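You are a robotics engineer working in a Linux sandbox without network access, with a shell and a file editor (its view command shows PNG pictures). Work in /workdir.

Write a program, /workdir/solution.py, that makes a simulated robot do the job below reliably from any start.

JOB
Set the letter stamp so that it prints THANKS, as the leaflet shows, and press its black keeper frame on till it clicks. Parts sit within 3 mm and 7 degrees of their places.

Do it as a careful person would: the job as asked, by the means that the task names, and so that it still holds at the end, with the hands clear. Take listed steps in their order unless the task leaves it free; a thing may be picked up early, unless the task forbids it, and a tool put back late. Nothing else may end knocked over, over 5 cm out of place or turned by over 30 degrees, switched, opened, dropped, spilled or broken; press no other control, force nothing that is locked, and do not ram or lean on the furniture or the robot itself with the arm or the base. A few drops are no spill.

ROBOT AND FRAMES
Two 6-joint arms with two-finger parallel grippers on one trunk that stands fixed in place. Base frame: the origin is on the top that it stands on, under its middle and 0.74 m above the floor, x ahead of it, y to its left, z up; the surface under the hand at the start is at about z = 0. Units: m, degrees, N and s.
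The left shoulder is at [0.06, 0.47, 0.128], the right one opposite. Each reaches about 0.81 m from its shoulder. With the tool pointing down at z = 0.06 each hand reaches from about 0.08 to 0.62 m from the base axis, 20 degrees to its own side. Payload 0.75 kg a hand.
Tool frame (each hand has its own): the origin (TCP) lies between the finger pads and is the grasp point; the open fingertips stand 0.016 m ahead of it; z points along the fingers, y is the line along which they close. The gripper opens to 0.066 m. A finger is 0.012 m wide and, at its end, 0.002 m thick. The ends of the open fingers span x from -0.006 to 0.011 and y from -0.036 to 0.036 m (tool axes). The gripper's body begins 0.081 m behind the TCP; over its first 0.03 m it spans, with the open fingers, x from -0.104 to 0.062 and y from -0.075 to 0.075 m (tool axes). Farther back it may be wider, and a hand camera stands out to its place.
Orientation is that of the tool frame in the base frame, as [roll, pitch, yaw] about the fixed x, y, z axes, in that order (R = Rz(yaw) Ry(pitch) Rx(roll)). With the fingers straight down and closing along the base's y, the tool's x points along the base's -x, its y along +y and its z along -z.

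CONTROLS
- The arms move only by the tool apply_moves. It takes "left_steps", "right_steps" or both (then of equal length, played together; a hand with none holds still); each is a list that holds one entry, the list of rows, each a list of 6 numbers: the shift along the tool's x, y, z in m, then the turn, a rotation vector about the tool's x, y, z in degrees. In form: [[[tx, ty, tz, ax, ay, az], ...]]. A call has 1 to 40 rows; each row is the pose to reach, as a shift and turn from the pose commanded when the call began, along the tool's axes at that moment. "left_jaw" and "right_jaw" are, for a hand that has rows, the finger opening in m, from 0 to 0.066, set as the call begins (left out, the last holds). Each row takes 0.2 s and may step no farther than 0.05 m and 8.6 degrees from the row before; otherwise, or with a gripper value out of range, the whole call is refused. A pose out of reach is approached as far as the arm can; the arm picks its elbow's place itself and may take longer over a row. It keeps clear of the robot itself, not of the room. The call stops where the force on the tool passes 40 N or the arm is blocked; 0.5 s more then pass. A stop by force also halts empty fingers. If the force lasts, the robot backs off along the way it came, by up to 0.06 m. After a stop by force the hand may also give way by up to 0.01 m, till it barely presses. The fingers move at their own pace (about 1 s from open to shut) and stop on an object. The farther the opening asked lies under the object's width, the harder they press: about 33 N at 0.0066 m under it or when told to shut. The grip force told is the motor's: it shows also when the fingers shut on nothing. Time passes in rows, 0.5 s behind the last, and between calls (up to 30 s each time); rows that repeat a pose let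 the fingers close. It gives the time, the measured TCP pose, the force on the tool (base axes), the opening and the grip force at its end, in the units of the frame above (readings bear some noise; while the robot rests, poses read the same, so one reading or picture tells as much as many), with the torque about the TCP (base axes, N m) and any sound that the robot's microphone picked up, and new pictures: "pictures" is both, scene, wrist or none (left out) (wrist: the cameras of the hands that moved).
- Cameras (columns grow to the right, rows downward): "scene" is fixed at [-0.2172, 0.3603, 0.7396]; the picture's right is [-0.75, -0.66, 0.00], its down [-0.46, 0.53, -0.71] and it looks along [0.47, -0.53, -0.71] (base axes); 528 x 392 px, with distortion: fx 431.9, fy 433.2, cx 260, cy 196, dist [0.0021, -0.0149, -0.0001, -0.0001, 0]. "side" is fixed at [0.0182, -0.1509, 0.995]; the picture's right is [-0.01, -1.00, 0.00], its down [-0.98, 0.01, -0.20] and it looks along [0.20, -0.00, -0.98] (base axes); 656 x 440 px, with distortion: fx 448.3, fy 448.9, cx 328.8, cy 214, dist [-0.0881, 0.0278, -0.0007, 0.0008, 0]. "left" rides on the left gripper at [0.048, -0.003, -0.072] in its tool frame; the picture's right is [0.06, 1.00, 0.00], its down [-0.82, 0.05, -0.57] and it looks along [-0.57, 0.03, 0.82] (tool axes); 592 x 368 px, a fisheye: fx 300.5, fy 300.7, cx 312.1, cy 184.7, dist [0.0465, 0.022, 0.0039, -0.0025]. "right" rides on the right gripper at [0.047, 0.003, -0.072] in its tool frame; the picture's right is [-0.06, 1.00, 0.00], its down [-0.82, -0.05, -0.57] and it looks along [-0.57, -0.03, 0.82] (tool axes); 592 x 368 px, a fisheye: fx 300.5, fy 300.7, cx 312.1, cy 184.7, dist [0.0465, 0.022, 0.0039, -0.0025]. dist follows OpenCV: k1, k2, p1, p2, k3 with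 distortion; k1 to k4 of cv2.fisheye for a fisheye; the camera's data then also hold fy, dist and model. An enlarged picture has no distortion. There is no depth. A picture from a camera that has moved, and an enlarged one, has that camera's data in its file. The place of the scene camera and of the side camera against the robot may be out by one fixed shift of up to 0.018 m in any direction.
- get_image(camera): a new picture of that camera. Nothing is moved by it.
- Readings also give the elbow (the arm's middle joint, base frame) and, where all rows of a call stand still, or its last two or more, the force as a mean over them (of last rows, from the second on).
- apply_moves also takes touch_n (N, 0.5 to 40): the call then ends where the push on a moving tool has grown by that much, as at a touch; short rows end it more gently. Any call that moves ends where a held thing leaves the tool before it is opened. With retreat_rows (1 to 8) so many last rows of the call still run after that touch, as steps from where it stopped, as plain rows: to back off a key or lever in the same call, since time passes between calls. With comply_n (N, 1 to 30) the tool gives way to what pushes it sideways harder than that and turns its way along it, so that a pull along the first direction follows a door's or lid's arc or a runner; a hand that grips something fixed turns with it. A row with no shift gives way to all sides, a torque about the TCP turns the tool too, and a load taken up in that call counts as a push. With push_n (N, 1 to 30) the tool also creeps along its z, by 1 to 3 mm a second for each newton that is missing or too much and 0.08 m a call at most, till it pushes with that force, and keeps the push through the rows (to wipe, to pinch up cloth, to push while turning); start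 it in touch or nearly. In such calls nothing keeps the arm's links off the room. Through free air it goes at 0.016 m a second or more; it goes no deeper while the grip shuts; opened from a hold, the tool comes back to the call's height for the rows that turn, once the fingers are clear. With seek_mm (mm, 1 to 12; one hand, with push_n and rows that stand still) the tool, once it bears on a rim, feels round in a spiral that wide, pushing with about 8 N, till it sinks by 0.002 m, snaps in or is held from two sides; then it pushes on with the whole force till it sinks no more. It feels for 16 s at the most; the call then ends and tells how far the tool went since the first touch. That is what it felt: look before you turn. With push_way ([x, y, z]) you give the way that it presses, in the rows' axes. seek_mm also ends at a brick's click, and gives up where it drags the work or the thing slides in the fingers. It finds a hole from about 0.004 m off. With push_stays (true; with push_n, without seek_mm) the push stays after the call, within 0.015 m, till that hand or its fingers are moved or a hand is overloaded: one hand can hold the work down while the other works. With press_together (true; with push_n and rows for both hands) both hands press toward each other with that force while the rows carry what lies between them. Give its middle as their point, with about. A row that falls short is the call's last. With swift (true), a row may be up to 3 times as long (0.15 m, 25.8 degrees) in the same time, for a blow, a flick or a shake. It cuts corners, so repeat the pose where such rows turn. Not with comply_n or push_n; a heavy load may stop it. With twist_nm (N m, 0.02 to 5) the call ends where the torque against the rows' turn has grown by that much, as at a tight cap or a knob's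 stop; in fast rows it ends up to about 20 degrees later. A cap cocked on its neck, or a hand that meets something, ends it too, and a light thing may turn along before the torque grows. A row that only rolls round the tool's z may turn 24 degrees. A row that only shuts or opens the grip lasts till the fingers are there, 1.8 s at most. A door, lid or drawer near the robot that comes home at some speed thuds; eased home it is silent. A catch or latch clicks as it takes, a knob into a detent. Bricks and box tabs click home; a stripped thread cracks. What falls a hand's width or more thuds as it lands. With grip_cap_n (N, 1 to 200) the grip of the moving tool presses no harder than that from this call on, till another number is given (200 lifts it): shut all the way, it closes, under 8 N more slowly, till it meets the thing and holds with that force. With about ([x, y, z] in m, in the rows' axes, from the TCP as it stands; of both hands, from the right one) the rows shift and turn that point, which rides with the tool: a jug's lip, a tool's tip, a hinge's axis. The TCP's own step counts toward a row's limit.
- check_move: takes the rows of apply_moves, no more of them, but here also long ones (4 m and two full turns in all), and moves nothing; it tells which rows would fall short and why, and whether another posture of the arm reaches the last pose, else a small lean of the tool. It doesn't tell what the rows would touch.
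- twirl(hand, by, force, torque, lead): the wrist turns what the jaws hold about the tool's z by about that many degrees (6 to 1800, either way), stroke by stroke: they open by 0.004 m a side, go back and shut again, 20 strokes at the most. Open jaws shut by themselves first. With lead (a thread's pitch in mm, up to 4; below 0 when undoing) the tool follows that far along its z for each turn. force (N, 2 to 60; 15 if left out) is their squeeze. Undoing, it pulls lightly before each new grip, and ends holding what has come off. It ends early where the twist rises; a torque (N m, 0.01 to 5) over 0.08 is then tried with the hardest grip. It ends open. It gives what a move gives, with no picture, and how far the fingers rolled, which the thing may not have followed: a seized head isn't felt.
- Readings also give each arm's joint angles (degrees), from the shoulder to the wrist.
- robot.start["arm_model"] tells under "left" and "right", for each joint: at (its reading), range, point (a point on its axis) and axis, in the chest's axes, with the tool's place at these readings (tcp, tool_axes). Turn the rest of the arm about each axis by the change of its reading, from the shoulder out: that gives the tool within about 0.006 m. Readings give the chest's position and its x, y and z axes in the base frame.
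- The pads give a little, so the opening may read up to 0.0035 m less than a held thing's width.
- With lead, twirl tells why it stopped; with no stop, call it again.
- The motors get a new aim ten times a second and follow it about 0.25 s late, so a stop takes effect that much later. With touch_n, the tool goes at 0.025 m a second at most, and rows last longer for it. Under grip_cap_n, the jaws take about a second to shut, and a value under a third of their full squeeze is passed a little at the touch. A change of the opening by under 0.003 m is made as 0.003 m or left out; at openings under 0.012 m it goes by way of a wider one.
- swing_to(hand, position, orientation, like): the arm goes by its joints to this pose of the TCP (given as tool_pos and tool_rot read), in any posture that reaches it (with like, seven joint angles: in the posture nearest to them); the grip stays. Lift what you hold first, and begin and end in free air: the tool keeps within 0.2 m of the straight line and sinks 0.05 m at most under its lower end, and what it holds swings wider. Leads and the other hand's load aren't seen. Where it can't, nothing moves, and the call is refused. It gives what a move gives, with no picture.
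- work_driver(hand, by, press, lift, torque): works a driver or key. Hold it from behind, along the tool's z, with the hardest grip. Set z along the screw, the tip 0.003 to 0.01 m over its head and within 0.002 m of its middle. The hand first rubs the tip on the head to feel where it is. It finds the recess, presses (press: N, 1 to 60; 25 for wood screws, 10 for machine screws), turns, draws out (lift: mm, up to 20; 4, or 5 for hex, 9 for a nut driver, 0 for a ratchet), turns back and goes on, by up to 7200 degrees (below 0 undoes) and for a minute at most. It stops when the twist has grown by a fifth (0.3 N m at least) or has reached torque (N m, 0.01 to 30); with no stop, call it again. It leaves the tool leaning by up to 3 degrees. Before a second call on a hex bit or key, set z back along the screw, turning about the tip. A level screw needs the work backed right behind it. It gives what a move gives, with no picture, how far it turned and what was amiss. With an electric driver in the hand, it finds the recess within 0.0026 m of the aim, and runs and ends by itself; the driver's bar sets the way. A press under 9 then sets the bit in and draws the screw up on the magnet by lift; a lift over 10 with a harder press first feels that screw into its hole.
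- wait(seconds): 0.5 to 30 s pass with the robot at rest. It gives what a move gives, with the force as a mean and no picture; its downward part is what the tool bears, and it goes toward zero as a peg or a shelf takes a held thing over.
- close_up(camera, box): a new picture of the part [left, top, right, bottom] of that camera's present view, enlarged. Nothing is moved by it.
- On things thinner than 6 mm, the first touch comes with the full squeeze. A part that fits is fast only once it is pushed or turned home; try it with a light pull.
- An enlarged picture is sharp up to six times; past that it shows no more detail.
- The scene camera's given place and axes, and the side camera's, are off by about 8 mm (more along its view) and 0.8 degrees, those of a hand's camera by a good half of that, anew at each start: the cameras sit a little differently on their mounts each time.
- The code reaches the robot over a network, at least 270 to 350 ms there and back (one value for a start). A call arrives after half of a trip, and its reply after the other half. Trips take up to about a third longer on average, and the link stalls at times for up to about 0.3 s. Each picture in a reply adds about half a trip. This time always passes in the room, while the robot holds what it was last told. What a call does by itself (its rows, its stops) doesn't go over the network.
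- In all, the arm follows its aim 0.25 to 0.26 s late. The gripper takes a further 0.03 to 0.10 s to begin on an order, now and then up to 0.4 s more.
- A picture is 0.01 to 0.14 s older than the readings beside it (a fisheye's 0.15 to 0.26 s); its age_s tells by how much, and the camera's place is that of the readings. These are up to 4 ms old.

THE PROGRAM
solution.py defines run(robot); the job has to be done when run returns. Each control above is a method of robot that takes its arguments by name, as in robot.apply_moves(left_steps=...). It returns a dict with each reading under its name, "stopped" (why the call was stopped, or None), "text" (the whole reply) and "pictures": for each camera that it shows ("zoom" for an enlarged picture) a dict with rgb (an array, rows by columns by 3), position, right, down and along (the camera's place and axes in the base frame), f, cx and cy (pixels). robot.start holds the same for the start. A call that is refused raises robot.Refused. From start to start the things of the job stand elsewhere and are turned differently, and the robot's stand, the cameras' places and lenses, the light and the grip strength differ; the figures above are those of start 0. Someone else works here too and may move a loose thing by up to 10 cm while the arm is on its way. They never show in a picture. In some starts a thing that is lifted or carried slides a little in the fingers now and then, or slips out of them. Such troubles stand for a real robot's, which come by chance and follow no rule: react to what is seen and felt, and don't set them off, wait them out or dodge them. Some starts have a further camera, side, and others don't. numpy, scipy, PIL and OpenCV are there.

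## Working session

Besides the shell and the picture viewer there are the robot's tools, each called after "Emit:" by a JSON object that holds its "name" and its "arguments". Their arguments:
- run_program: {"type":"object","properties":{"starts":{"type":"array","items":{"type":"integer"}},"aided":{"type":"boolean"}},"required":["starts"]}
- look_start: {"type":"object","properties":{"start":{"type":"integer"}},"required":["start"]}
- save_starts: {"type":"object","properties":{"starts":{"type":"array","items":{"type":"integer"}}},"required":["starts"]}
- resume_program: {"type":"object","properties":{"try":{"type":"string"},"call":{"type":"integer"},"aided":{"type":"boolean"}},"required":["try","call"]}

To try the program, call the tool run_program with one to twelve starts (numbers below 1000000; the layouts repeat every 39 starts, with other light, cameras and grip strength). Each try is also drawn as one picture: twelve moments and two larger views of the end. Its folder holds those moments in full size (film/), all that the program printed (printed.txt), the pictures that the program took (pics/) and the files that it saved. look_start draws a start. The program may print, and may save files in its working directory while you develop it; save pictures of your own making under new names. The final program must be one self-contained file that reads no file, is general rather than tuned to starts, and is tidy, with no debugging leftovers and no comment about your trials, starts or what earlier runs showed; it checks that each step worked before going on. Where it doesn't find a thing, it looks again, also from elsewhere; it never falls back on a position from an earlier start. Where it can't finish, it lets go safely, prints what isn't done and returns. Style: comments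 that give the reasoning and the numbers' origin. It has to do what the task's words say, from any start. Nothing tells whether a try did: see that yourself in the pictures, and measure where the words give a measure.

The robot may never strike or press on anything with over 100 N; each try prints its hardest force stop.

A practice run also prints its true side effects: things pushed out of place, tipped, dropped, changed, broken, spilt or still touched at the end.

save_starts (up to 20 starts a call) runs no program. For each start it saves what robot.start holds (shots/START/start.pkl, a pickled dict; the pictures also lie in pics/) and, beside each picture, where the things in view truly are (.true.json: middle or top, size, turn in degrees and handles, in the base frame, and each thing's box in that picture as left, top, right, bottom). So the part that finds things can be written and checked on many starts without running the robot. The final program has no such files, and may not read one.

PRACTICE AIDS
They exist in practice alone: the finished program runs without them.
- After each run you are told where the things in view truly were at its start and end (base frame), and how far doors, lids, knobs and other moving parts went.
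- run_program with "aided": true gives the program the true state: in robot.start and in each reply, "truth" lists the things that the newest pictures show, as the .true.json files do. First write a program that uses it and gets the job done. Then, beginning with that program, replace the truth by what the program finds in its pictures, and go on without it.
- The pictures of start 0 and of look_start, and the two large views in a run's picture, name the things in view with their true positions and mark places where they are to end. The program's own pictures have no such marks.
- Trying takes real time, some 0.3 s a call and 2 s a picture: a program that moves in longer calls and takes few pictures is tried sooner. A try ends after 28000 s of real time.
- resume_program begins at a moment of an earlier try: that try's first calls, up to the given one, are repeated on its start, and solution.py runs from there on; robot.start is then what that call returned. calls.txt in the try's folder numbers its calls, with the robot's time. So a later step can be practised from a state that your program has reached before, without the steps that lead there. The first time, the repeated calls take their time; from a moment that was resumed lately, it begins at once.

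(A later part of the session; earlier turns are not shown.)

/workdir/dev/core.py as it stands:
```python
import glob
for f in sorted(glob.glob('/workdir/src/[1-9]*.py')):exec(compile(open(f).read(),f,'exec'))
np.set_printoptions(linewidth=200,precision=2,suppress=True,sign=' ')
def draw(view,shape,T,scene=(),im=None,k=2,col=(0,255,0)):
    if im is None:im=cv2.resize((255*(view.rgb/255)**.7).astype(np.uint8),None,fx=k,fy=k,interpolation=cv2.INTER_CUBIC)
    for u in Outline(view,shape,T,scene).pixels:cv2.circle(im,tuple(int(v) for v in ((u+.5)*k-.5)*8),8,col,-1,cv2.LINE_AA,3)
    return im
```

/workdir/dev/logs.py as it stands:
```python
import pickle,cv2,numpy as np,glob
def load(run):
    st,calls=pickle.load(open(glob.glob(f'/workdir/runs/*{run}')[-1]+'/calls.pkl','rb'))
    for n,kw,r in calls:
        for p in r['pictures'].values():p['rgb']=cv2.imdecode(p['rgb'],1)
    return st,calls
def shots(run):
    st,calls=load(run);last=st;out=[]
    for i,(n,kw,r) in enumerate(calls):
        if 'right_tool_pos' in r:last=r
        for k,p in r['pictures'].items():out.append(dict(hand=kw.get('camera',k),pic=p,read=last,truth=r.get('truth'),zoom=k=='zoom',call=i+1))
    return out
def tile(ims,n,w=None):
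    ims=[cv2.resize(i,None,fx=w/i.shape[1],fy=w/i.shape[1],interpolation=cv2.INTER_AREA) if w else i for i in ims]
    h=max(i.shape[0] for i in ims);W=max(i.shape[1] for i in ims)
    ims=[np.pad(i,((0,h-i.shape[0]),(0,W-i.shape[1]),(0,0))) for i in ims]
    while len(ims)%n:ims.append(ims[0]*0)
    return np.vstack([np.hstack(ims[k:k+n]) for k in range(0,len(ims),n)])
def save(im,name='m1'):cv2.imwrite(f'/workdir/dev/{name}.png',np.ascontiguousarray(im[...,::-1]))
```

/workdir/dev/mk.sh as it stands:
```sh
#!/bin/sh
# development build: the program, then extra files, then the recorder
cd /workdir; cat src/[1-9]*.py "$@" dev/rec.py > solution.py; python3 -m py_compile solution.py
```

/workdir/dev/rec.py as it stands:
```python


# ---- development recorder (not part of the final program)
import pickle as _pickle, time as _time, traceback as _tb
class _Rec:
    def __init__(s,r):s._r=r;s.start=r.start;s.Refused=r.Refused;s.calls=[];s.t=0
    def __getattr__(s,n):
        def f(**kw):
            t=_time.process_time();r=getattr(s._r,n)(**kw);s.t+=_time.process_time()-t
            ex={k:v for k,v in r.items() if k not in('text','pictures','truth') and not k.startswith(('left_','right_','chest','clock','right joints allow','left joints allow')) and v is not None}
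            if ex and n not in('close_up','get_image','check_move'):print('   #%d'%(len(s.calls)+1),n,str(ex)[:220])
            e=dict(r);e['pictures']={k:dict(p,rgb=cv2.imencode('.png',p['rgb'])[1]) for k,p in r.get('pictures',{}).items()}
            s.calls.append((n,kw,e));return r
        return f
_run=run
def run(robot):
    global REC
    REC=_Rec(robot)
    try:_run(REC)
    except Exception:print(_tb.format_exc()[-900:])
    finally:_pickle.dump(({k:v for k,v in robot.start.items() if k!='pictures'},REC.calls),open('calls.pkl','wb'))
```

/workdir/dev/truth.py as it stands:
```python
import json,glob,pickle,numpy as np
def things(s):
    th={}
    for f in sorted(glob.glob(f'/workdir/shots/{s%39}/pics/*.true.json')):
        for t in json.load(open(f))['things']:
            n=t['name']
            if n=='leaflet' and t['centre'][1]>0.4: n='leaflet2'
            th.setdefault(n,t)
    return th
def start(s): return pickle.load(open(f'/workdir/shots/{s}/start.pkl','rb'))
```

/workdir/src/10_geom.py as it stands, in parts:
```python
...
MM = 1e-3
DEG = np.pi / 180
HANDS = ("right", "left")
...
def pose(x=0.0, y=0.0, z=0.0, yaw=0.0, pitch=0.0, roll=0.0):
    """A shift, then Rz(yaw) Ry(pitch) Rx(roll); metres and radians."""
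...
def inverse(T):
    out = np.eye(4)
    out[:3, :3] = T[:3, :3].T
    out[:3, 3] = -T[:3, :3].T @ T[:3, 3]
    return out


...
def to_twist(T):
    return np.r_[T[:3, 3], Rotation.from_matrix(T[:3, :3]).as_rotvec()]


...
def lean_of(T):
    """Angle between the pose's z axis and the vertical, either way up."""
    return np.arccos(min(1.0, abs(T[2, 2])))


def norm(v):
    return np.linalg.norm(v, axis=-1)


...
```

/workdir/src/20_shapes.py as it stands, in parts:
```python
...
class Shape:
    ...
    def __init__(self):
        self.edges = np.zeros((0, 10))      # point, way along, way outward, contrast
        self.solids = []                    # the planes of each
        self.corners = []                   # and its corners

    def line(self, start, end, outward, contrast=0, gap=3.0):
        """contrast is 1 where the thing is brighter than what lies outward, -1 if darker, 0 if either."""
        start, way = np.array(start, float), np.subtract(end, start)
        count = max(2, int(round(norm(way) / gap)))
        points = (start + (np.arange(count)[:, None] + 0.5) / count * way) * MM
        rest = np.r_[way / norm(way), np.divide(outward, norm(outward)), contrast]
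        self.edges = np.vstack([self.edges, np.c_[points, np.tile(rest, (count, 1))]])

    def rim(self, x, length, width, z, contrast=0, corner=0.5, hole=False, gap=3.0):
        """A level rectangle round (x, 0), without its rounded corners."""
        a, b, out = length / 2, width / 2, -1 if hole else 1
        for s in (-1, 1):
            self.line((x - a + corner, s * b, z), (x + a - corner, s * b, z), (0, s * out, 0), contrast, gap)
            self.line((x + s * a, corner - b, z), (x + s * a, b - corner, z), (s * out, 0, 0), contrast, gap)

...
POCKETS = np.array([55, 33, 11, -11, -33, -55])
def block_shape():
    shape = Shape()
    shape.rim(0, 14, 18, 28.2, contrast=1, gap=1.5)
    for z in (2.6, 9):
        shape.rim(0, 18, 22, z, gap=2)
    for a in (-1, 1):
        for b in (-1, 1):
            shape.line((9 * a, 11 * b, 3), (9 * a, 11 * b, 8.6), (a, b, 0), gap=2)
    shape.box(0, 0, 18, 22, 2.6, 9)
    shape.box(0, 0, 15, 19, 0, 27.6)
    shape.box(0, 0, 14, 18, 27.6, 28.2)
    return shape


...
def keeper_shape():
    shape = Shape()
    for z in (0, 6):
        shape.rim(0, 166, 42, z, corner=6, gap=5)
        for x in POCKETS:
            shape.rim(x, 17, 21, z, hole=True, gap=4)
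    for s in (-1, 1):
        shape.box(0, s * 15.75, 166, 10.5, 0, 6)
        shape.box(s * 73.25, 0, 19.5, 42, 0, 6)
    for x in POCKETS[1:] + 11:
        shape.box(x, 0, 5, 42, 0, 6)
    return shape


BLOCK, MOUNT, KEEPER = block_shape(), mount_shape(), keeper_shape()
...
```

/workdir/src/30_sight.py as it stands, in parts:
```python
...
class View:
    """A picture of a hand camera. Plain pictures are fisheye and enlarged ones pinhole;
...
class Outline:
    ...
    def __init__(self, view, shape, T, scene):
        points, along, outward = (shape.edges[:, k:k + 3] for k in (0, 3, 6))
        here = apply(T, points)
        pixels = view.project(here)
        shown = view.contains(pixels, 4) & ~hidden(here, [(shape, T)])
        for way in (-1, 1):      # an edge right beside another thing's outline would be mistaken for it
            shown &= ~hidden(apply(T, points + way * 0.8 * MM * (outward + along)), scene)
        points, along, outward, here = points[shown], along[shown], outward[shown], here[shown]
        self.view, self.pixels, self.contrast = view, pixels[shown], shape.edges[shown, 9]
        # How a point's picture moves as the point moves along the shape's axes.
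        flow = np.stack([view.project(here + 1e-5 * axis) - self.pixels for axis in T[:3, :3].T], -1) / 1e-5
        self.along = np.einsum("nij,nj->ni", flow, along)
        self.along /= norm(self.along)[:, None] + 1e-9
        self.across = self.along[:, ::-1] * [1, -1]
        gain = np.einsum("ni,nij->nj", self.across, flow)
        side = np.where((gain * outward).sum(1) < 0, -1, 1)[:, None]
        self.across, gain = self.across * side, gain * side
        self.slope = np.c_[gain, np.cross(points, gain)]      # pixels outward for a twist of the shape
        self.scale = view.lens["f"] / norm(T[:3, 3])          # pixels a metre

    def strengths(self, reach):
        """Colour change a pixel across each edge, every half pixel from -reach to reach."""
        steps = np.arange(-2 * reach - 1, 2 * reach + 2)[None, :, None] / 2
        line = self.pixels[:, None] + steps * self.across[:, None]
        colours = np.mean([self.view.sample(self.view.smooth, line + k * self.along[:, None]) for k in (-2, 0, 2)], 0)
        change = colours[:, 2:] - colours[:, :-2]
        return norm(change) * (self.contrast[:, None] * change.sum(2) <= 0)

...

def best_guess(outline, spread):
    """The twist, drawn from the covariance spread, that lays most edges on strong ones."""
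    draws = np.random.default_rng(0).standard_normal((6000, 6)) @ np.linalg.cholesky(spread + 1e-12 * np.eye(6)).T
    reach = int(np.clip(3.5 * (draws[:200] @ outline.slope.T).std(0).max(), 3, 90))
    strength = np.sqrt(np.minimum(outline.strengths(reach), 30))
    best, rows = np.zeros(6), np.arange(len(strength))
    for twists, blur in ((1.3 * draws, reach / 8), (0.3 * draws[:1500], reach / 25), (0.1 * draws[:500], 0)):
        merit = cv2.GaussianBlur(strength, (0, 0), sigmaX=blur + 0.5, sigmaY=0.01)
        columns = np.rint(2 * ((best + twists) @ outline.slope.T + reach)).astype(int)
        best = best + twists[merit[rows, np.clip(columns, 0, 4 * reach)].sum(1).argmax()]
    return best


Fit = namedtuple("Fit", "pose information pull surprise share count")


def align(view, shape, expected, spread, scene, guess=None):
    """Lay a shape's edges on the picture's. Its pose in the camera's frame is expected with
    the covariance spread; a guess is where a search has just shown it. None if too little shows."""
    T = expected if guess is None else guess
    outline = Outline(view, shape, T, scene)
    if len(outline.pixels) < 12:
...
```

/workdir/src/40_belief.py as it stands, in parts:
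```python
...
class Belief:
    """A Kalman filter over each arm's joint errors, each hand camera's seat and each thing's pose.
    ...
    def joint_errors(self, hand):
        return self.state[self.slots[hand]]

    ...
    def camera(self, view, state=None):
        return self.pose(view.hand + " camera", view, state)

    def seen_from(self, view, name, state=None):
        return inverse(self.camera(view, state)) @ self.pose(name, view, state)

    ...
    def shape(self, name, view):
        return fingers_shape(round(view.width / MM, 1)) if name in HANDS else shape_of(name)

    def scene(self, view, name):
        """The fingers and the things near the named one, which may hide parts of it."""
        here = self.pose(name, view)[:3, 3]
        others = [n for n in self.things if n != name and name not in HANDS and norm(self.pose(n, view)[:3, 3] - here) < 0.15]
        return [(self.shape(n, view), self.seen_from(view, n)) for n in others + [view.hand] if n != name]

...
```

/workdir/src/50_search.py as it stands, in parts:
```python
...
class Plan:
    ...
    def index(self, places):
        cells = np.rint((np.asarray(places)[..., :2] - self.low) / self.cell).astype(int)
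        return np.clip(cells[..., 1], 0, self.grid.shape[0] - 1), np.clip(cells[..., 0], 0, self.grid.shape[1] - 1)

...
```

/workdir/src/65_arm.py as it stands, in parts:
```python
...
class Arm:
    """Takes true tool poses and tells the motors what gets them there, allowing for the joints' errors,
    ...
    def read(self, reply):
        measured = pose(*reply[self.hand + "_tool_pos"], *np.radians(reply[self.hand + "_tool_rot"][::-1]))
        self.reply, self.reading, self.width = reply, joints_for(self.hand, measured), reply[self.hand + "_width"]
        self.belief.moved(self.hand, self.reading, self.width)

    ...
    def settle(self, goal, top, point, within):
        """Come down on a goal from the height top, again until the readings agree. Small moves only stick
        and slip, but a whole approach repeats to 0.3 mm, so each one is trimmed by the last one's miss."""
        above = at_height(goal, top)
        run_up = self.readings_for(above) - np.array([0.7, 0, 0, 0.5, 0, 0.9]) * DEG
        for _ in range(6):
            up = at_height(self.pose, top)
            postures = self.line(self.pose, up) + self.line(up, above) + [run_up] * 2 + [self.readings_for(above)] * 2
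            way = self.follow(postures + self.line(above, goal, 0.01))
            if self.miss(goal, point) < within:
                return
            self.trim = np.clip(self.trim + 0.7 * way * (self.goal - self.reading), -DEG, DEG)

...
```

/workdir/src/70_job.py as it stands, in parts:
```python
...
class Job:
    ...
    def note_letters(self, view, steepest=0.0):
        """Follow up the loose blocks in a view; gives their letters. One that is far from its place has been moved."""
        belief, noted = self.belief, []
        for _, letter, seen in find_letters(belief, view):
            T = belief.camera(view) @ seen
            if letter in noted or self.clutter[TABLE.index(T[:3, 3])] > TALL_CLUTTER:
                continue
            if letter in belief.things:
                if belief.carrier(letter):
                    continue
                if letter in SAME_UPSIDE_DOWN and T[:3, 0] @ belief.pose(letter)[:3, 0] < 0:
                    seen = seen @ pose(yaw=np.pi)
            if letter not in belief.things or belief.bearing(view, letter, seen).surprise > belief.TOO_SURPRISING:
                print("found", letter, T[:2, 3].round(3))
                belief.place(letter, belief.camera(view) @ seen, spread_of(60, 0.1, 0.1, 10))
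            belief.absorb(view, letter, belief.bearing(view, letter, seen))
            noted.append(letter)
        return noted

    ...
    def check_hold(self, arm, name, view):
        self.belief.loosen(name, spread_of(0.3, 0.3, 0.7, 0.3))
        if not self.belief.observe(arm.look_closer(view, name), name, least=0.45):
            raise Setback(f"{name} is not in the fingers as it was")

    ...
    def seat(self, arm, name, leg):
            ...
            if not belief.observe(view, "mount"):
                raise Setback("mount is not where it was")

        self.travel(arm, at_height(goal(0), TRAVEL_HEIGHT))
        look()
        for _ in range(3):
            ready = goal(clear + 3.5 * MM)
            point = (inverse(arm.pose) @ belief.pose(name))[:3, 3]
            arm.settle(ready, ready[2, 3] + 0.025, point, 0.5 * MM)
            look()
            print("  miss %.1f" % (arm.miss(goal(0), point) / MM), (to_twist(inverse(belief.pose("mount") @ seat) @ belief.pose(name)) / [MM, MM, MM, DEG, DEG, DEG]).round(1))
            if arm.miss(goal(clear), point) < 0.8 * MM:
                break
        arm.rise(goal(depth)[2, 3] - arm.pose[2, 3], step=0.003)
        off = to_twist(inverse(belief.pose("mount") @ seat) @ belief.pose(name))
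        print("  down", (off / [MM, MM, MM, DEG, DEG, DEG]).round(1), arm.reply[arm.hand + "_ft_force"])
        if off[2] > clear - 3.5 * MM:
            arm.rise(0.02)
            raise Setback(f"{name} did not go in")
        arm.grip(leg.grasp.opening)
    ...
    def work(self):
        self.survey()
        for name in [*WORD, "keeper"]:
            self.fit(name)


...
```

Emit:
{"name": "run_program", "arguments": {"starts": [9], "aided": true}}

```text
start 9: the program ran to its end; ended at 129 s after 54 calls; force stops 0; side effects: type t is still touched; picture: runs/012_start9/film.png
truly, at the start (base frame, m): maple stamp mount middle [0.126, -0.11, 0.016], turned -169.0 degrees; red letter block middle [0.353, -0.37, 0.015], turned 25.0 degrees; orange letter block middle [0.45, -0.157, 0.015], turned -97.0 degrees; yellow letter block middle [0.177, 0.026, 0.015], turned 47.0 degrees; green letter block middle [0.261, -0.131, 0.015], turned -120.0 degrees; blue letter block middle [0.263, -0.245, 0.015], turned -150.0 degrees; purple letter block middle [0.219, -0.216, 0.015], turned 23.0 degrees; black keeper frame middle [0.36, -0.16, 0.015], turned -90.0 degrees; grooved post middle [0.317, 0.625, 0.08], turned 0.0 degrees; leaflet middle [0.594, 0.53, 0.133], turned -90.0 degrees; treats chalkboard middle [0.375, 0.27, 0.072], turned -90.0 degrees; terrazzo sign foot middle [0.28, 0.44, 0.016], turned -90.0 degrees; grooved post middle [0.253, 0.625, 0.08], turned 0.0 degrees; teal letter block middle [0.303, -0.3, 0.015], turned -90.0 degrees; white ball finial middle [0.245, 0.28, 0.011], turned -90.0 degrees; white ball finial middle [0.245, 0.222, 0.011], turned -90.0 degrees
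truly, at the end (base frame, m): maple stamp mount middle [0.126, -0.11, 0.016], turned -169.0 degrees; red letter block middle [0.181, -0.1, 0.053], turned 11.0 degrees; orange letter block middle [0.45, -0.157, 0.015], turned -97.0 degrees; yellow letter block middle [0.177, 0.026, 0.015], turned 47.0 degrees; green letter block middle [0.261, -0.131, 0.015], turned -120.0 degrees; blue letter block middle [0.263, -0.245, 0.015], turned -150.0 degrees; purple letter block middle [0.219, -0.216, 0.015], turned 23.0 degrees; black keeper frame middle [0.36, -0.16, 0.015], turned -90.0 degrees; pink letter block middle [0.303, 0.04, 0.015], turned -90.0 degrees; treats chalkboard middle [0.375, 0.27, 0.072], turned -90.0 degrees; teal letter block middle [0.303, -0.3, 0.015], turned -90.0 degrees; terrazzo sign foot middle [0.28, 0.44, 0.016], turned -90.0 degrees; white ball finial middle [0.245, 0.28, 0.011], turned -90.0 degrees; white ball finial middle [0.245, 0.222, 0.011], turned -90.0 degrees; grooved post middle [0.317, 0.625, 0.08], turned 0.0 degrees; grooved post middle [0.253, 0.625, 0.08], turned 0.0 degrees
found A [0.178 0.028]
found E [0.304 0.044]
found Y [ 0.304 -0.296]
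found T [ 0.354 -0.367]
found K [ 0.265 -0.24 ]
found S [ 0.22  -0.212]
found N [ 0.26  -0.132]
found E [0.301 0.038]
found A [0.175 0.025]
found T [ 0.351 -0.371]
found Y [ 0.3   -0.301]
found K [ 0.261 -0.245]
found S [ 0.216 -0.217]
found N [ 0.259 -0.132]
found H [ 0.447 -0.16 ]
T right 0.0 [ 0.178 -0.1    0.016]
  miss 1.3 [ 1.2 -0.3 13.1  0.2 -1.1 -0.1]
  miss 0.3 [ 0.  -0.3 12.4  0.1 -0.1  0. ]
  down [ 0.6  0.5  7.3  0.4 -0.5 -0.2] [-0.5, 1.1, 15.4]
Traceback (most recent call last):
  File "solution.py", line 1245, in run
    try:_run(REC)
        ~~~~^^^^^
  File "solution.py", line 1226, in run
    Job(robot).work()
    ~~~~~~~~~~~~~~~^^
  File "solution.py", line 1222, in work
    self.fit(name)
    ~~~~~~~~^^^^^^
  File "solution.py", line 1216, in fit
    return self.seat(arm, name, leg)
           ~~~~~~~~~^^^^^^^^^^^^^^^^
  File "solution.py", line 1200, in seat
    raise Setback(f"{name} did not go in")
<run_path>.Setback: T did not go in
```

```bash
cd /workdir; tail -22 runs/012_start9/calls.txt | cut -c1-150; cd dev; cat > t2.py <<'E'
from sv import *
S=shots('012_start9')
save(tile([s['pic']['rgb'] for s in S[-7:] if not s['zoom']],2)[:, :])
im=tile([s['pic']['rgb'] for s in S[-7:] if s['zoom']][-2:],2);print(im.shape)
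save(np.vstack([tile([s['pic']['rgb'] for s in S[-7:] if not s['zoom']],2),np.pad(im,((0,0),(0,1184-im.shape[1]),(0,0)))]))
st,C=load('012_start9')
for n,kw,r in C[-14:]:
    if 'right_tool_pos' in r:print(n,len(kw['right_steps'][0]),r['right_tool_pos'],r['right_tool_rot'],r['right_ft_force'],r['right_width'],r['right_grip_force'])
E
python3 t2.py
```

```text
33 77.5 s apply_moves
34 82.3 s apply_moves
35 83.3 s apply_moves
36 83.8 s close_up
37 87.5 s apply_moves
38 90.7 s apply_moves
39 93.9 s apply_moves
40 97.0 s apply_moves
41 100.2 s apply_moves
42 103.2 s apply_moves
43 104.2 s apply_moves
44 104.7 s close_up
45 108.0 s apply_moves
46 111.2 s apply_moves
47 114.4 s apply_moves
48 117.5 s apply_moves
49 120.5 s apply_moves
50 123.5 s apply_moves
51 124.5 s apply_moves
52 125.0 s close_up
53 127.5 s apply_moves
54 129.1 s apply_moves
(592, 1184, 3)
apply_moves 12 [0.179, -0.0963, 0.0595] [178.9, 7.1, -169.6] [0.4, 1.1, 3.2] 0.0178 31.2
apply_moves 11 [0.1812, -0.0971, 0.0592] [178.9, 7.3, -169.9] [0.9, 0.7, 4.3] 0.0178 30.9
apply_moves 1 [0.1811, -0.0972, 0.059] [178.9, 7.2, -169.9] [2.4, 1.1, 4.0] 0.0178 30.4
apply_moves 11 [0.1821, -0.0962, 0.058] [179.2, 6.3, -169.9] [0.8, 1.3, 3.5] 0.0178 31.2
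apply_moves 12 [0.1797, -0.0969, 0.0575] [179.3, 5.8, -169.5] [0.0, -0.6, 3.7] 0.0178 31.5
apply_moves 12 [0.1794, -0.0974, 0.0591] [179.0, 6.3, -169.6] [1.3, 0.3, 3.5] 0.0178 31.2
apply_moves 11 [0.1798, -0.0959, 0.0588] [179.2, 6.2, -169.7] [-0.5, 1.9, 2.4] 0.0178 31.3
apply_moves 11 [0.1818, -0.0972, 0.0584] [179.2, 6.2, -169.7] [1.8, 0.9, 3.6] 0.0178 30.8
apply_moves 11 [0.1805, -0.0968, 0.0584] [179.1, 6.2, -169.8] [0.2, 0.7, 4.6] 0.0178 31.5
apply_moves 1 [0.1805, -0.097, 0.0582] [179.1, 6.2, -169.8] [1.1, 0.6, 3.9] 0.0178 31.1
apply_moves 7 [0.1807, -0.0963, 0.0532] [178.8, 6.6, -170.1] [-0.5, 1.1, 15.4] 0.0178 31.5
apply_moves 4 [0.1796, -0.0984, 0.0664] [179.3, 6.0, -169.6] [-0.2, -1.1, -5.6] 0.0178 31.2
```

View /workdir/dev/m1.png

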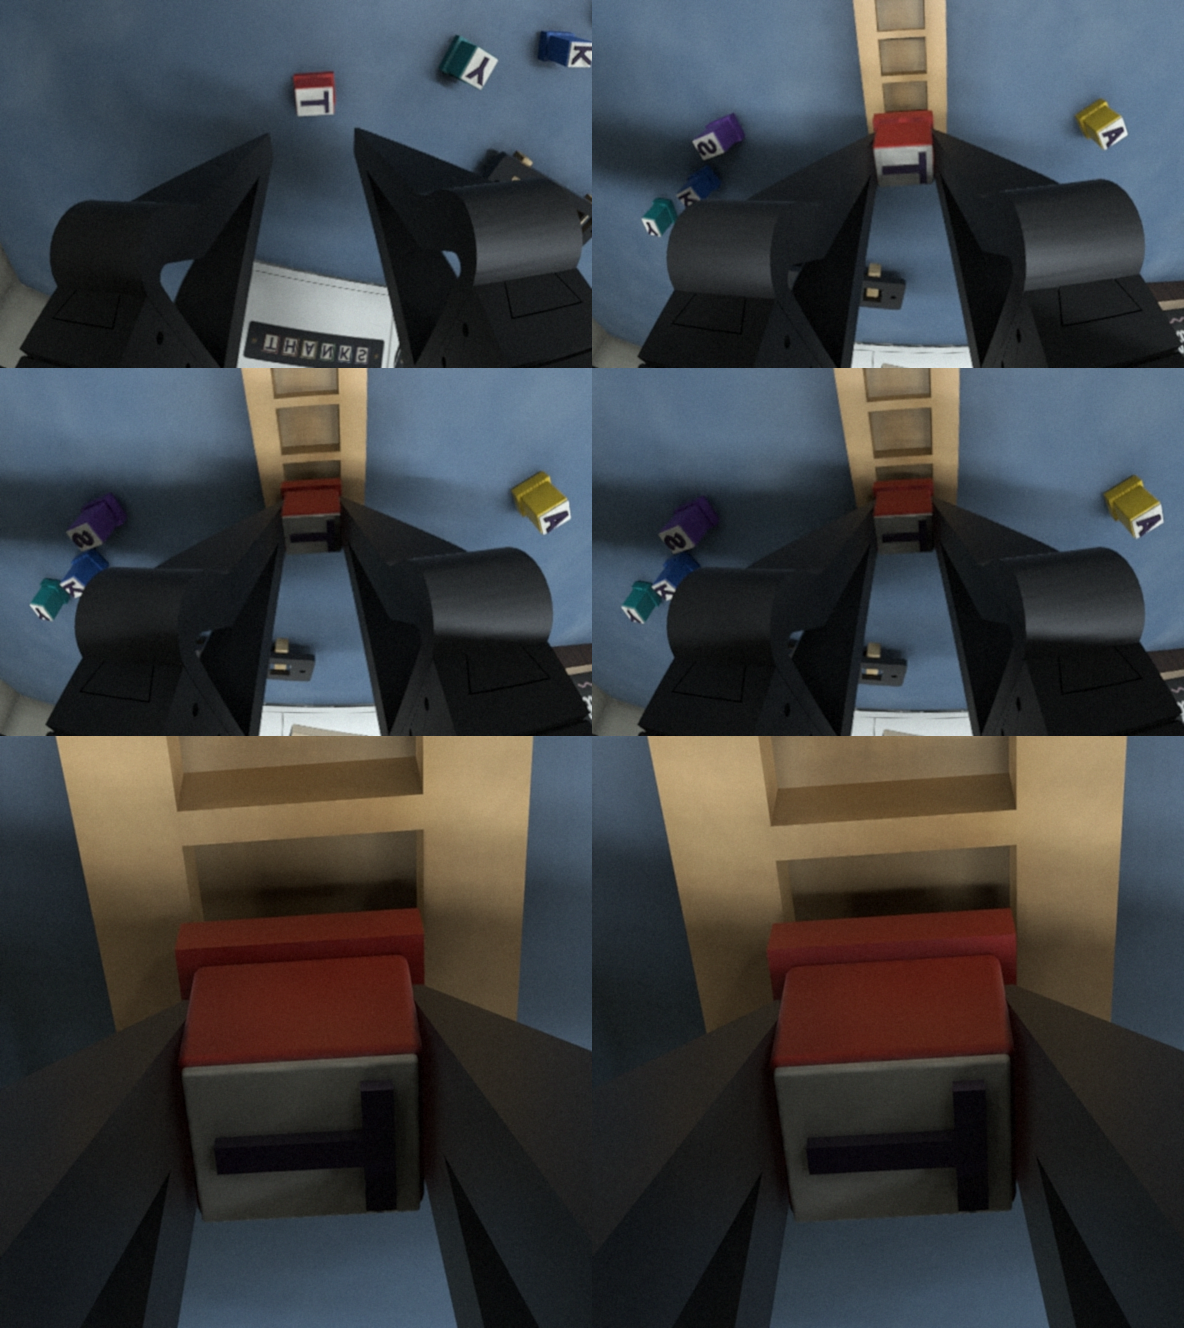

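```bash
cd /workdir/dev; cat > replay.py <<'E'
from sv import *
import core
class End(BaseException):pass
class Fake:
    class Refused(Exception):pass
    def __init__(s,run,stop=10**9):s.start,s.calls=load(run);s.i=0;s.stop=min(stop,len(s.calls))
    def __getattr__(s,n):
        def f(**kw):
            if s.i>=s.stop:raise End
            m,k,r=s.calls[s.i];s.i+=1
            if m!=n:print('diverged at',s.i,m,n);raise End
            return r
        return f
def play(run,stop=10**9,hook=None):
    F=Fake(run,stop);J=Job(F)
    if hook:hook(J,F)
    try:J.work()
    except End:pass
    except Exception as e:print('EXC',repr(e))
    return J,F
U=np.array([MM,MM,MM,DEG,DEG,DEG])
E
cat > t2.py <<'E'
from replay import *
f0=Arm.follow;fit0=Belief.fit
def follow(s,P,**k):
    w=f0(s,P,**k)
    if s.robot.i>27:print(s.robot.i,'way',w.astype(int),'trim',s.trim/DEG,'err',(s.reading-s.goal)/DEG,'dq',(P[-1]-P[max(-4,-len(P))])/DEG)
    return w
def fit(s,v,n,g=None):
    f=fit0(s,v,n,g)
    if n not in HANDS and f:print('    fit',n,'%.2f %d %.0f'%(f.share,f.count,f.surprise),to_twist(inverse(s.seen_from(v,n))@f.pose)/U)
    return f
Arm.follow=follow;Belief.fit=fit
J,F=play('012_start9');B=J.belief
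for h in HANDS:print(B.joint_errors(h)/DEG,B.state[B.slots[h+' camera']]/U)
print(to_twist(inverse(B.pose('right'))@B.pose('T'))/U)
E
python3 t2.py | grep -v found
```

```text
    fit mount 0.95 109 1 [-0.17  0.4   2.32 -0.68 -0.2  -0.87]
    fit mount 0.98 253 1 [ 0.01  0.01 -1.2   0.03  0.04 -0.19]
    fit mount 0.94 108 0 [ 0.04 -0.    0.18  0.    0.06 -0.03]
    fit mount 0.99 268 15 [ 0.01 -0.24  1.17  0.1   0.17 -0.02]
    fit mount 0.97 263 3 [-0.21  0.52 -0.29 -0.08 -0.12 -0.01]
    fit mount 0.99 156 2 [ 1.8  -1.43  0.71  0.04 -0.31 -0.01]
    fit mount 1.00 196 3 [ 0.1  -0.81  1.37  0.15 -0.31 -0.15]
    fit mount 0.81 42 9 [ 0.5  -1.51 -0.56 -0.04  0.5   0.47]
    fit mount 1.00 264 22 [-1.05 -0.69  0.62 -0.28 -0.25 -0.02]
    fit mount 1.00 270 9 [ 0.63  1.02  0.67  0.41 -0.1  -0.04]
    fit keeper 0.75 199 0 [ 0.53 -0.46  0.28 -0.03  0.03  0.06]
    fit keeper 0.67 166 0 [ 0.24  0.    0.3  -0.04  0.02  0.  ]
    fit keeper 0.76 201 4 [-0.57 -0.35 -0.35  0.01  0.08 -0.08]
    fit keeper 0.71 155 3 [ 0.08 -0.1   0.28 -0.06 -0.01 -0.01]
    fit keeper 0.86 60 1 [ 0.03  0.02  0.17 -0.01 -0.02  0.01]
    fit keeper 0.76 203 3 [-0.2   0.41 -0.91  0.11  0.11 -0.04]
    fit keeper 0.62 100 2 [ 0.31  0.01 -0.12  0.01  0.02  0.04]
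    fit keeper 0.70 191 5 [ 0.28  0.2  -0.35  0.02  0.06  0.01]
    fit keeper 0.86 223 12 [ 0.23  0.18 -0.93  0.16 -0.08 -0.  ]
    fit keeper 0.68 62 3 [ 0.    0.21 -0.19 -0.02  0.02  0.04]
T right 0.0 [ 0.18 -0.1   0.02]
28 way [-1 -1  1 -1 -1  1] trim [ 0.  0.  0.  0.  0.  0.] err [ 0.2  -0.23  0.49 -0.28 -0.3   0.55] dq [-8.01 -0.74  6.45 -0.73 -4.03  2.91]
    fit T 0.90 69 1 [ 0.41 -0.1   0.71 -0.07 -0.22  0.  ]
30 way [ 1  1  1  1 -1  1] trim [ 0.  0.  0.  0.  0.  0.] err [ 0.13  0.06  0.19 -0.16  0.02  0.29] dq [-0.    3.12  1.94 -0.   -5.07  0.  ]
31 way [ 1  1  1  1 -1  1] trim [-0.09 -0.04 -0.13  0.11  0.01 -0.2 ] err [-0.01  0.03  0.23  0.14 -0.27 -0.15] dq [-0.    3.12  1.94 -0.   -5.07  0.  ]
33 way [ 0 -1 -1  0  1  0] trim [-0.09 -0.04 -0.13  0.11  0.01 -0.2 ] err [-0.01  0.05 -0.24 -0.06  0.57 -0.09] dq [-0.   -1.23 -0.79  0.    2.03 -0.  ]
34 way [ 1  1 -1 -1  1  1] trim [ 0.  0.  0.  0.  0.  0.] err [ 0.13  0.06 -0.26  0.05  0.36 -0.17] dq [10.59  2.69 -3.76  0.    1.01 13.4 ]
    fit T 0.69 50 14 [-3.79  0.17 -0.04  0.    7.27 -0.07]
    fit mount 1.00 89 1 [-1.36  1.17  0.61  0.14  0.15 -0.15]
37 way [ 1  1  1 -1 -1  1] trim [ 0.  0.  0.  0.  0.  0.] err [ 0.13  0.06  0.53 -0.23 -0.39  0.34] dq [-0.    2.25  2.2  -0.37 -4.41  0.7 ]
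38 way [ 1  1  1 -1 -1  1] trim [-0.09 -0.04 -0.37 -0.16 -0.28 -0.24] err [ 0.02  0.01  0.05  0.21  0.14 -0.06] dq [-0.    2.25  2.2  -0.37 -4.41  0.7 ]
39 way [ 1  1  1 -1 -1  1] trim [-0.11 -0.05 -0.41 -0.01 -0.18 -0.2 ] err [-0.06 -0.09 -0.01  0.16 -0.1  -0.44] dq [-0.    2.25  2.2  -0.37 -4.41  0.7 ]
40 way [ 1  1  1 -1 -1  1] trim [-0.06  0.01 -0.4   0.1  -0.25  0.11] err [-0.03  0.04  0.12  0.08  0.02  0.16] dq [-0.    2.25  2.2  -0.37 -4.41  0.7 ]
41 way [ 1  1  1 -1 -1  1] trim [-0.04 -0.02 -0.48  0.15 -0.23 -0.01] err [ 0.2  -0.09 -0.03  0.09  0.06 -0.04] dq [-0.    2.25  2.2  -0.37 -4.41  0.7 ]
42 way [ 1  1  1 -1 -1  1] trim [-0.18  0.05 -0.46  0.21 -0.19  0.02] err [-0.05 -0.12  0.09 -0.15 -0.11  0.15] dq [-0.    2.25  2.2  -0.37 -4.41  0.7 ]
    fit T 0.72 52 2 [ 0.2   0.05 -0.07  0.1  -0.95 -0.02]
    fit mount 0.99 74 0 [-0.5  -0.05 -0.4  -0.06  0.04  0.01]
  miss 1.3 [ 1.2 -0.3 13.1  0.2 -1.1 -0.1]
45 way [ 1  1  1 -1 -1  1] trim [-0.15  0.13 -0.52  0.11 -0.27 -0.09] err [-0.14  0.21 -0.22 -0.18 -0.    0.14] dq [ 0.    2.23  2.21 -0.31 -4.41  0.6 ]
46 way [ 1  1  1 -1 -1  1] trim [-0.05 -0.02 -0.37 -0.02 -0.27 -0.19] err [-0.04  0.18 -0.11  0.34  0.17 -0.44] dq [ 0.    2.23  2.21 -0.31 -4.41  0.6 ]
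47 way [ 1  1  1 -1 -1  1] trim [-0.02 -0.15 -0.3   0.22 -0.15  0.12] err [ 0.15 -0.32  0.31 -0.09 -0.19  0.08] dq [ 0.    2.23  2.21 -0.31 -4.41  0.6 ]
48 way [ 1  1  1 -1 -1  1] trim [-0.12  0.08 -0.51  0.15 -0.29  0.06] err [ 0.15  0.09 -0.23 -0.07  0.17  0.16] dq [ 0.    2.23  2.21 -0.31 -4.41  0.6 ]
49 way [ 1  1  1 -1 -1  1] trim [-0.23  0.01 -0.35  0.1  -0.17 -0.05] err [-0.19  0.01 -0.03 -0.06  0.01 -0.18] dq [ 0.    2.23  2.21 -0.31 -4.41  0.6 ]
50 way [ 1  1  1 -1 -1  1] trim [-0.1   0.   -0.33  0.06 -0.16  0.08] err [-0.01 -0.03  0.03 -0.03 -0.07  0.09] dq [ 0.    2.23  2.21 -0.31 -4.41  0.6 ]
    fit T 0.71 51 0 [-0.03  0.04  0.07  0.06 -0.03  0.07]
    fit mount 1.00 75 0 [ 0.05  0.23  0.04  0.03 -0.   -0.02]
  miss 0.3 [ 0.  -0.3 12.4  0.1 -0.1  0. ]
53 way [ 0  1  1 -1 -1  1] trim [-0.1   0.   -0.33  0.06 -0.16  0.08] err [ 0.12 -0.88 -0.27 -0.28  0.69  0.52] dq [-0.    0.75  0.56 -0.11 -1.29  0.19]
  down [ 0.6  0.5  7.3  0.4 -0.5 -0.2] [-0.5, 1.1, 15.4]
54 way [ 0 -1 -1  1  1 -1] trim [-0.1   0.   -0.33  0.06 -0.16  0.08] err [ 0.01 -0.22  0.2   0.11  0.19 -0.15] dq [-0.   -0.95 -0.82  0.14  1.75 -0.26]
EXC Setback('T did not go in')
[-0.09  0.19 -0.   -0.62  0.66 -0.55] [  0.79   0.87 -11.89   0.26  -0.39   0.22]
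[ 0.04 -0.46  0.65 -0.64 -0.75  0.68] [-2.13  0.65  0.73 -0.17 -0.16  0.19]
[   7.41    0.26   28.05    0.03 -173.74    0.28]
```

```bash
cd /workdir/dev; cat > t2.py <<'E'
from replay import *
st,C=load('012_start9')
for i,(n,kw,r) in enumerate(C):
    for t in r.get('truth',[]):
        if i>27 and t['name'].startswith('red') and r['pictures']:print(i+1,t['centre'],t['yaw'],t['tilt'],t['foot_top_z'],t['size'])
ims=[];fit0=Belief.fit
def fit(s,v,n,g=None):
    f=fit0(s,v,n,g)
    if n=='T' and f and 'T' in v.held:
        im=draw(v,BLOCK,f.pose,s.scene(v,n),k=1);ims.append(draw(v,MOUNT,s.seen_from(v,'mount'),s.scene(v,'mount'),im,1,(255,0,255)))
    return f
Belief.fit=fit
J,F=play('012_start9');save(tile([ims[0],ims[2]],2))
E
python3 t2.py | grep -v found
```

```text
29 [0.353, -0.37, 0.015] 25.0 0 [0.0, 0.03] [0.018, 0.022, 0.03]
35 [0.18, -0.1, 0.078] 12.0 0 [0.063, 0.093] [0.018, 0.022, 0.03]
36 [0.181, -0.1, 0.078] 11.0 0 [0.063, 0.093] [0.018, 0.022, 0.03]
43 [0.183, -0.1, 0.045] 11.0 7 [0.029, 0.061] [0.018, 0.022, 0.03]
44 [0.183, -0.1, 0.045] 11.0 7 [0.029, 0.061] [0.018, 0.022, 0.03]
51 [0.182, -0.1, 0.044] 11.0 6 [0.028, 0.06] [0.018, 0.022, 0.03]
52 [0.182, -0.1, 0.044] 11.0 6 [0.028, 0.06] [0.018, 0.022, 0.03]
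T right 0.0 [ 0.18 -0.1   0.02]
  miss 1.3 [ 1.2 -0.3 13.1  0.2 -1.1 -0.1]
  miss 0.3 [ 0.  -0.3 12.4  0.1 -0.1  0. ]
  down [ 0.6  0.5  7.3  0.4 -0.5 -0.2] [-0.5, 1.1, 15.4]
EXC Setback('T did not go in')
```

View /workdir/dev/m1.png

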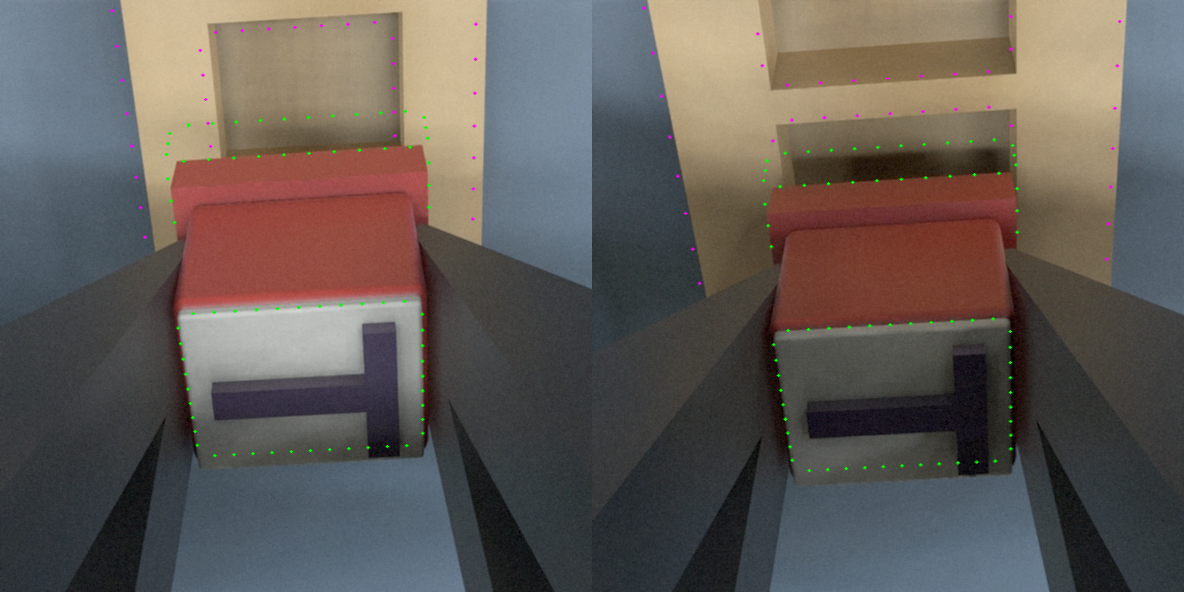

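```bash
cd /workdir; python3 - <<'E'
s=open('src/20_shapes.py').read()
s=s.replace("np.zeros((0, 10))      # point, way along, way outward, contrast","np.zeros((0, 11))      # point, way along, way outward, contrast, faint")
s=s.replace('''    def line(self, start, end, outward, contrast=0, gap=3.0):
        """contrast is 1 where the thing is brighter than what lies outward, -1 if darker, 0 if either."""''','''    def line(self, start, end, outward, contrast=0, gap=3.0, faint=False):
        """contrast is 1 where the thing is brighter than what lies outward, -1 if darker, 0 if either.
        A faint top edge shows only against the background, not against the thing's own side."""''')
s=s.replace("np.divide(outward, norm(outward)), contrast]","np.divide(outward, norm(outward)), contrast, faint]")
s=s.replace("def rim(self, x, length, width, z, contrast=0, corner=0.5, hole=False, gap=3.0):","def rim(self, x, length, width, z, corner=0.5, hole=False, **kind):")
s=s.replace("0), contrast, gap)","0), **kind)")
s=s.replace('''    shape.rim(0, 14, 18, 28.2, contrast=1, gap=1.5)
    for z in (2.6, 9):
        shape.rim(0, 18, 22, z, gap=2)
''','''    shape.rim(0, 14, 18, 28.2, gap=1.5)
    shape.rim(0, 18, 22, 9, gap=2, faint=True)
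    shape.rim(0, 18, 22, 2.6, gap=2)
''')
s=s.replace('''        shape.rim(0, 166, 42, z, corner=6, gap=5)
        for x in POCKETS:
            shape.rim(x, 17, 21, z, hole=True, gap=4)''','''        shape.rim(0, 166, 42, z, corner=6, gap=5, faint=z > 0)
        for x in POCKETS:
            shape.rim(x, 17, 21, z, hole=True, gap=4, faint=z > 0)''')
open('src/20_shapes.py','w').write(s)
s=open('src/30_sight.py').read()
s=s.replace('''        for way in (-1, 1):      # an edge right''','''        shown &= (shape.edges[:, 10] == 0) | (((inverse(T)[:3, 3] - points) * outward).sum(1) < 0)
        for way in (-1, 1):      # an edge right''')
a=s.index('def best_guess');b=s.index('Fit = namedtuple')
s=s[:a]+'''def best_guess(outline, spread):
    """The likeliest twist, given its covariance spread and how strong the edges are that it lays the outline on.
    The best of many draws are each refined by ever closer draws round them."""
    root = np.linalg.cholesky(spread + 1e-12 * np.eye(6))
    draws, slope = np.random.default_rng(0).standard_normal((5000, 6)), outline.slope @ root
    reach = int(np.clip(3.5 * norm(slope).max(), 3, 90))
    strength = np.sqrt(np.minimum(outline.strengths(reach), 30))

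    def merit(tried, blur):
        table = cv2.GaussianBlur(strength, (0, 0), sigmaX=blur + 0.5, sigmaY=0.01)
        columns = np.clip(np.rint(2 * (tried @ slope.T + reach)).astype(int), 0, 4 * reach)
        return table[np.arange(len(table)), columns].sum(-1) / 3 - (tried ** 2).sum(-1) / 2

    best = 1.3 * draws[np.argsort(-merit(1.3 * draws, reach / 8))[:12]]
    for size, blur in ((0.4, reach / 16), (0.2, reach / 32), (0.08, 0), (0.03, 0)):
        tried = best[:, None] + size * draws[:300]
        best = tried[np.arange(len(best)), merit(tried, blur).argmax(1)]
    return root @ best[merit(best, 0).argmax()]


'''+s[b:]
open('src/30_sight.py','w').write(s)
E
cd dev; cat > t2.py <<'E'
from replay import *
ims=[];fit0=Belief.fit
def fit(s,v,n,g=None):
    f=fit0(s,v,n,g)
    if n not in HANDS and f:print('    fit',n,'%.2f %d %.0f'%(f.share,f.count,f.surprise),to_twist(inverse(s.seen_from(v,n))@f.pose)/U,'lean %.1f'%(lean_of(s.camera(v)@f.pose)/DEG))
    if n=='T' and f and 'T' in v.held:
        im=draw(v,BLOCK,f.pose,s.scene(v,n),k=1);ims.append(im)
    return f
Belief.fit=fit
J,F=play('012_start9',43);
F.i=43;arm=J.arms['right'];arm.read(F.calls[42][2]);v=View('right',F.calls[42][2]['pictures']['right'],arm.reading,arm.width,['T']);J.check_hold(arm,'T',v)
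save(tile([ims[0],ims[-1]],2))
E
python3 t2.py | grep -v found | tail -17
```

```text
    fit mount 0.79 41 10 [ 0.54 -1.49 -0.64 -0.01  0.5   0.48] lean 0.4
    fit mount 1.00 264 21 [-1.07 -0.66  0.61 -0.27 -0.26 -0.03] lean 0.4
    fit mount 1.00 270 11 [ 0.71  1.1   0.68  0.45 -0.11 -0.05] lean 0.4
    fit keeper 0.85 149 0 [ 0.64 -0.74 -0.1   0.01  0.02  0.08] lean 0.0
    fit keeper 0.84 133 0 [ 0.2  -0.02  0.24 -0.03  0.03  0.04] lean 0.0
    fit keeper 0.82 142 2 [-0.49 -0.28 -0.3   0.01  0.05 -0.08] lean 0.1
    fit keeper 0.88 124 2 [ 0.05 -0.13  0.22 -0.04 -0.   -0.02] lean 0.1
    fit keeper 0.96 45 0 [ 0.01  0.    0.12 -0.01 -0.01  0.  ] lean 0.0
    fit keeper 0.88 154 4 [-0.33  0.54 -0.89  0.12  0.08 -0.1 ] lean 0.1
    fit keeper 0.84 88 3 [ 0.36  0.04 -0.24  0.04  0.02  0.05] lean 0.0
    fit keeper 0.72 131 5 [ 0.32  0.2  -0.38  0.03  0.07  0.  ] lean 0.0
    fit keeper 0.88 148 19 [ 0.21  0.28 -1.14  0.17 -0.1  -0.01] lean 0.2
    fit keeper 0.73 46 2 [-0.02  0.2  -0.16 -0.02  0.02  0.03] lean 0.0
T right 0.0 [ 0.18 -0.1   0.02]
    fit T 0.93 62 1 [-0.05  0.27  0.62 -0.05 -0.19  0.03] lean 0.2
    fit T 1.00 60 0 [ 0.12  0.15  0.08 -0.06  0.12  0.13] lean 0.4
    fit mount 1.00 91 1 [-1.67  1.38  0.81  0.17  0.15 -0.09] lean 0.1Traceback (most recent call last):
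  File "/workdir/dev/t2.py", line 11, in <module>
    F.i=43;arm=J.arms['right'];arm.read(F.calls[42][2]);v=View('right',F.calls[42][2]['pictures']['right'],arm.reading,arm.width,['T']);J.check_hold(arm,'T',v)
                                                                                                                                        ~~~~~~~~~~~~^^^^^^^^^^^
  File "/workdir/src/70_job.py", line 137, in check_hold
    if not self.belief.observe(arm.look_closer(view, name), name, least=0.45):
                               ~~~~~~~~~~~~~~~^^^^^^^^^^^^
  File "/workdir/src/65_arm.py", line 125, in look_closer
    picture = self.robot.close_up(camera=self.hand, box=[int(v) for v in box])["pictures"]["zoom"]
              ~~~~~~~~~~~~~~~~~~~^^^^^^^^^^^^^^^^^^^^^^^^^^^^^^^^^^^^^^^^^^^^^
  File "/workdir/dev/replay.py", line 9, in f
    if s.i>=s.stop:raise End
                   ^^^^^^^^^
replay.End
```

```bash
cd /workdir; python3 - <<'E'
s=open('src/65_arm.py').read()
s=s.replace("        for _ in range(6):\n            up","        for gain in (0.7, 0.4, 0.3, 0.3):\n            up").replace("self.trim + 0.7 * way","self.trim + gain * way")
open('src/65_arm.py','w').write(s)
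s=open('src/70_job.py').read()
s=s.replace("point, 0.5 * MM)","point, 0.7 * MM)").replace("point) < 0.8 * MM","point) < 1.1 * MM").replace('''                print("found", letter, T[:2, 3].round(3))\n''','''                if letter in belief.things:print("moved", letter, T[:2, 3].round(3))\n''')
open('src/70_job.py','w').write(s)
E
dev/mk.sh
```

```text
(no output)
```

Emit:
{"name": "run_program", "arguments": {"starts": [9], "aided": true}}

```text
start 9: the program ran to its end; ended at 68 s after 29 calls; force stops 0; side effects: none; picture: runs/013_start9/film.png
truly, at the start (base frame, m): maple stamp mount middle [0.126, -0.11, 0.016], turned -169.0 degrees; red letter block middle [0.353, -0.37, 0.015], turned 25.0 degrees; orange letter block middle [0.45, -0.157, 0.015], turned -97.0 degrees; yellow letter block middle [0.177, 0.026, 0.015], turned 47.0 degrees; green letter block middle [0.261, -0.131, 0.015], turned -120.0 degrees; blue letter block middle [0.263, -0.245, 0.015], turned -150.0 degrees; purple letter block middle [0.219, -0.216, 0.015], turned 23.0 degrees; black keeper frame middle [0.36, -0.16, 0.015], turned -90.0 degrees; grooved post middle [0.317, 0.625, 0.08], turned 0.0 degrees; leaflet middle [0.594, 0.53, 0.133], turned -90.0 degrees; treats chalkboard middle [0.375, 0.27, 0.072], turned -90.0 degrees; terrazzo sign foot middle [0.28, 0.44, 0.016], turned -90.0 degrees; grooved post middle [0.253, 0.625, 0.08], turned 0.0 degrees; teal letter block middle [0.303, -0.3, 0.015], turned -90.0 degrees; white ball finial middle [0.245, 0.28, 0.011], turned -90.0 degrees; white ball finial middle [0.245, 0.222, 0.011], turned -90.0 degrees
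truly, at the end (base frame, m): maple stamp mount middle [0.126, -0.11, 0.016], turned -169.0 degrees; red letter block middle [0.277, -0.381, 0.015], turned 24.0 degrees; orange letter block middle [0.45, -0.157, 0.015], turned -97.0 degrees; yellow letter block middle [0.177, 0.026, 0.015], turned 47.0 degrees; green letter block middle [0.261, -0.131, 0.015], turned -120.0 degrees; blue letter block middle [0.263, -0.245, 0.015], turned -150.0 degrees; purple letter block middle [0.219, -0.216, 0.015], turned 23.0 degrees; black keeper frame middle [0.36, -0.16, 0.015], turned -90.0 degrees; teal letter block middle [0.303, -0.3, 0.015], turned -90.0 degrees; treats chalkboard middle [0.375, 0.27, 0.072], turned -90.0 degrees; terrazzo sign foot middle [0.28, 0.44, 0.016], turned -90.0 degrees; white ball finial middle [0.245, 0.28, 0.011], turned -90.0 degrees; white ball finial middle [0.245, 0.222, 0.011], turned -90.0 degrees; grooved post middle [0.317, 0.625, 0.08], turned 0.0 degrees; grooved post middle [0.253, 0.625, 0.08], turned 0.0 degrees; leaflet middle [0.591, -0.158, 0.133], turned -86.0 degrees
T right 0.0 [ 0.178 -0.101  0.016]
Traceback (most recent call last):
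  File "solution.py", line 1254, in run
    try:_run(REC)
        ~~~~^^^^^
  File "solution.py", line 1235, in run
    Job(robot).work()
    ~~~~~~~~~~~~~~~^^
  File "solution.py", line 1231, in work
    self.fit(name)
    ~~~~~~~~^^^^^^
  File "solution.py", line 1223, in fit
    self.pick_up(arm, name, leg.grasp)
    ~~~~~~~~~~~~^^^^^^^^^^^^^^^^^^^^^^
  File "solution.py", line 1149, in pick_up
    self.locate(arm, name)
    ~~~~~~~~~~~^^^^^^^^^^^
  File "solution.py", line 1124, in locate
    raise Setback(f"{name} is not where it was")
<run_path>.Setback: T is not where it was
```

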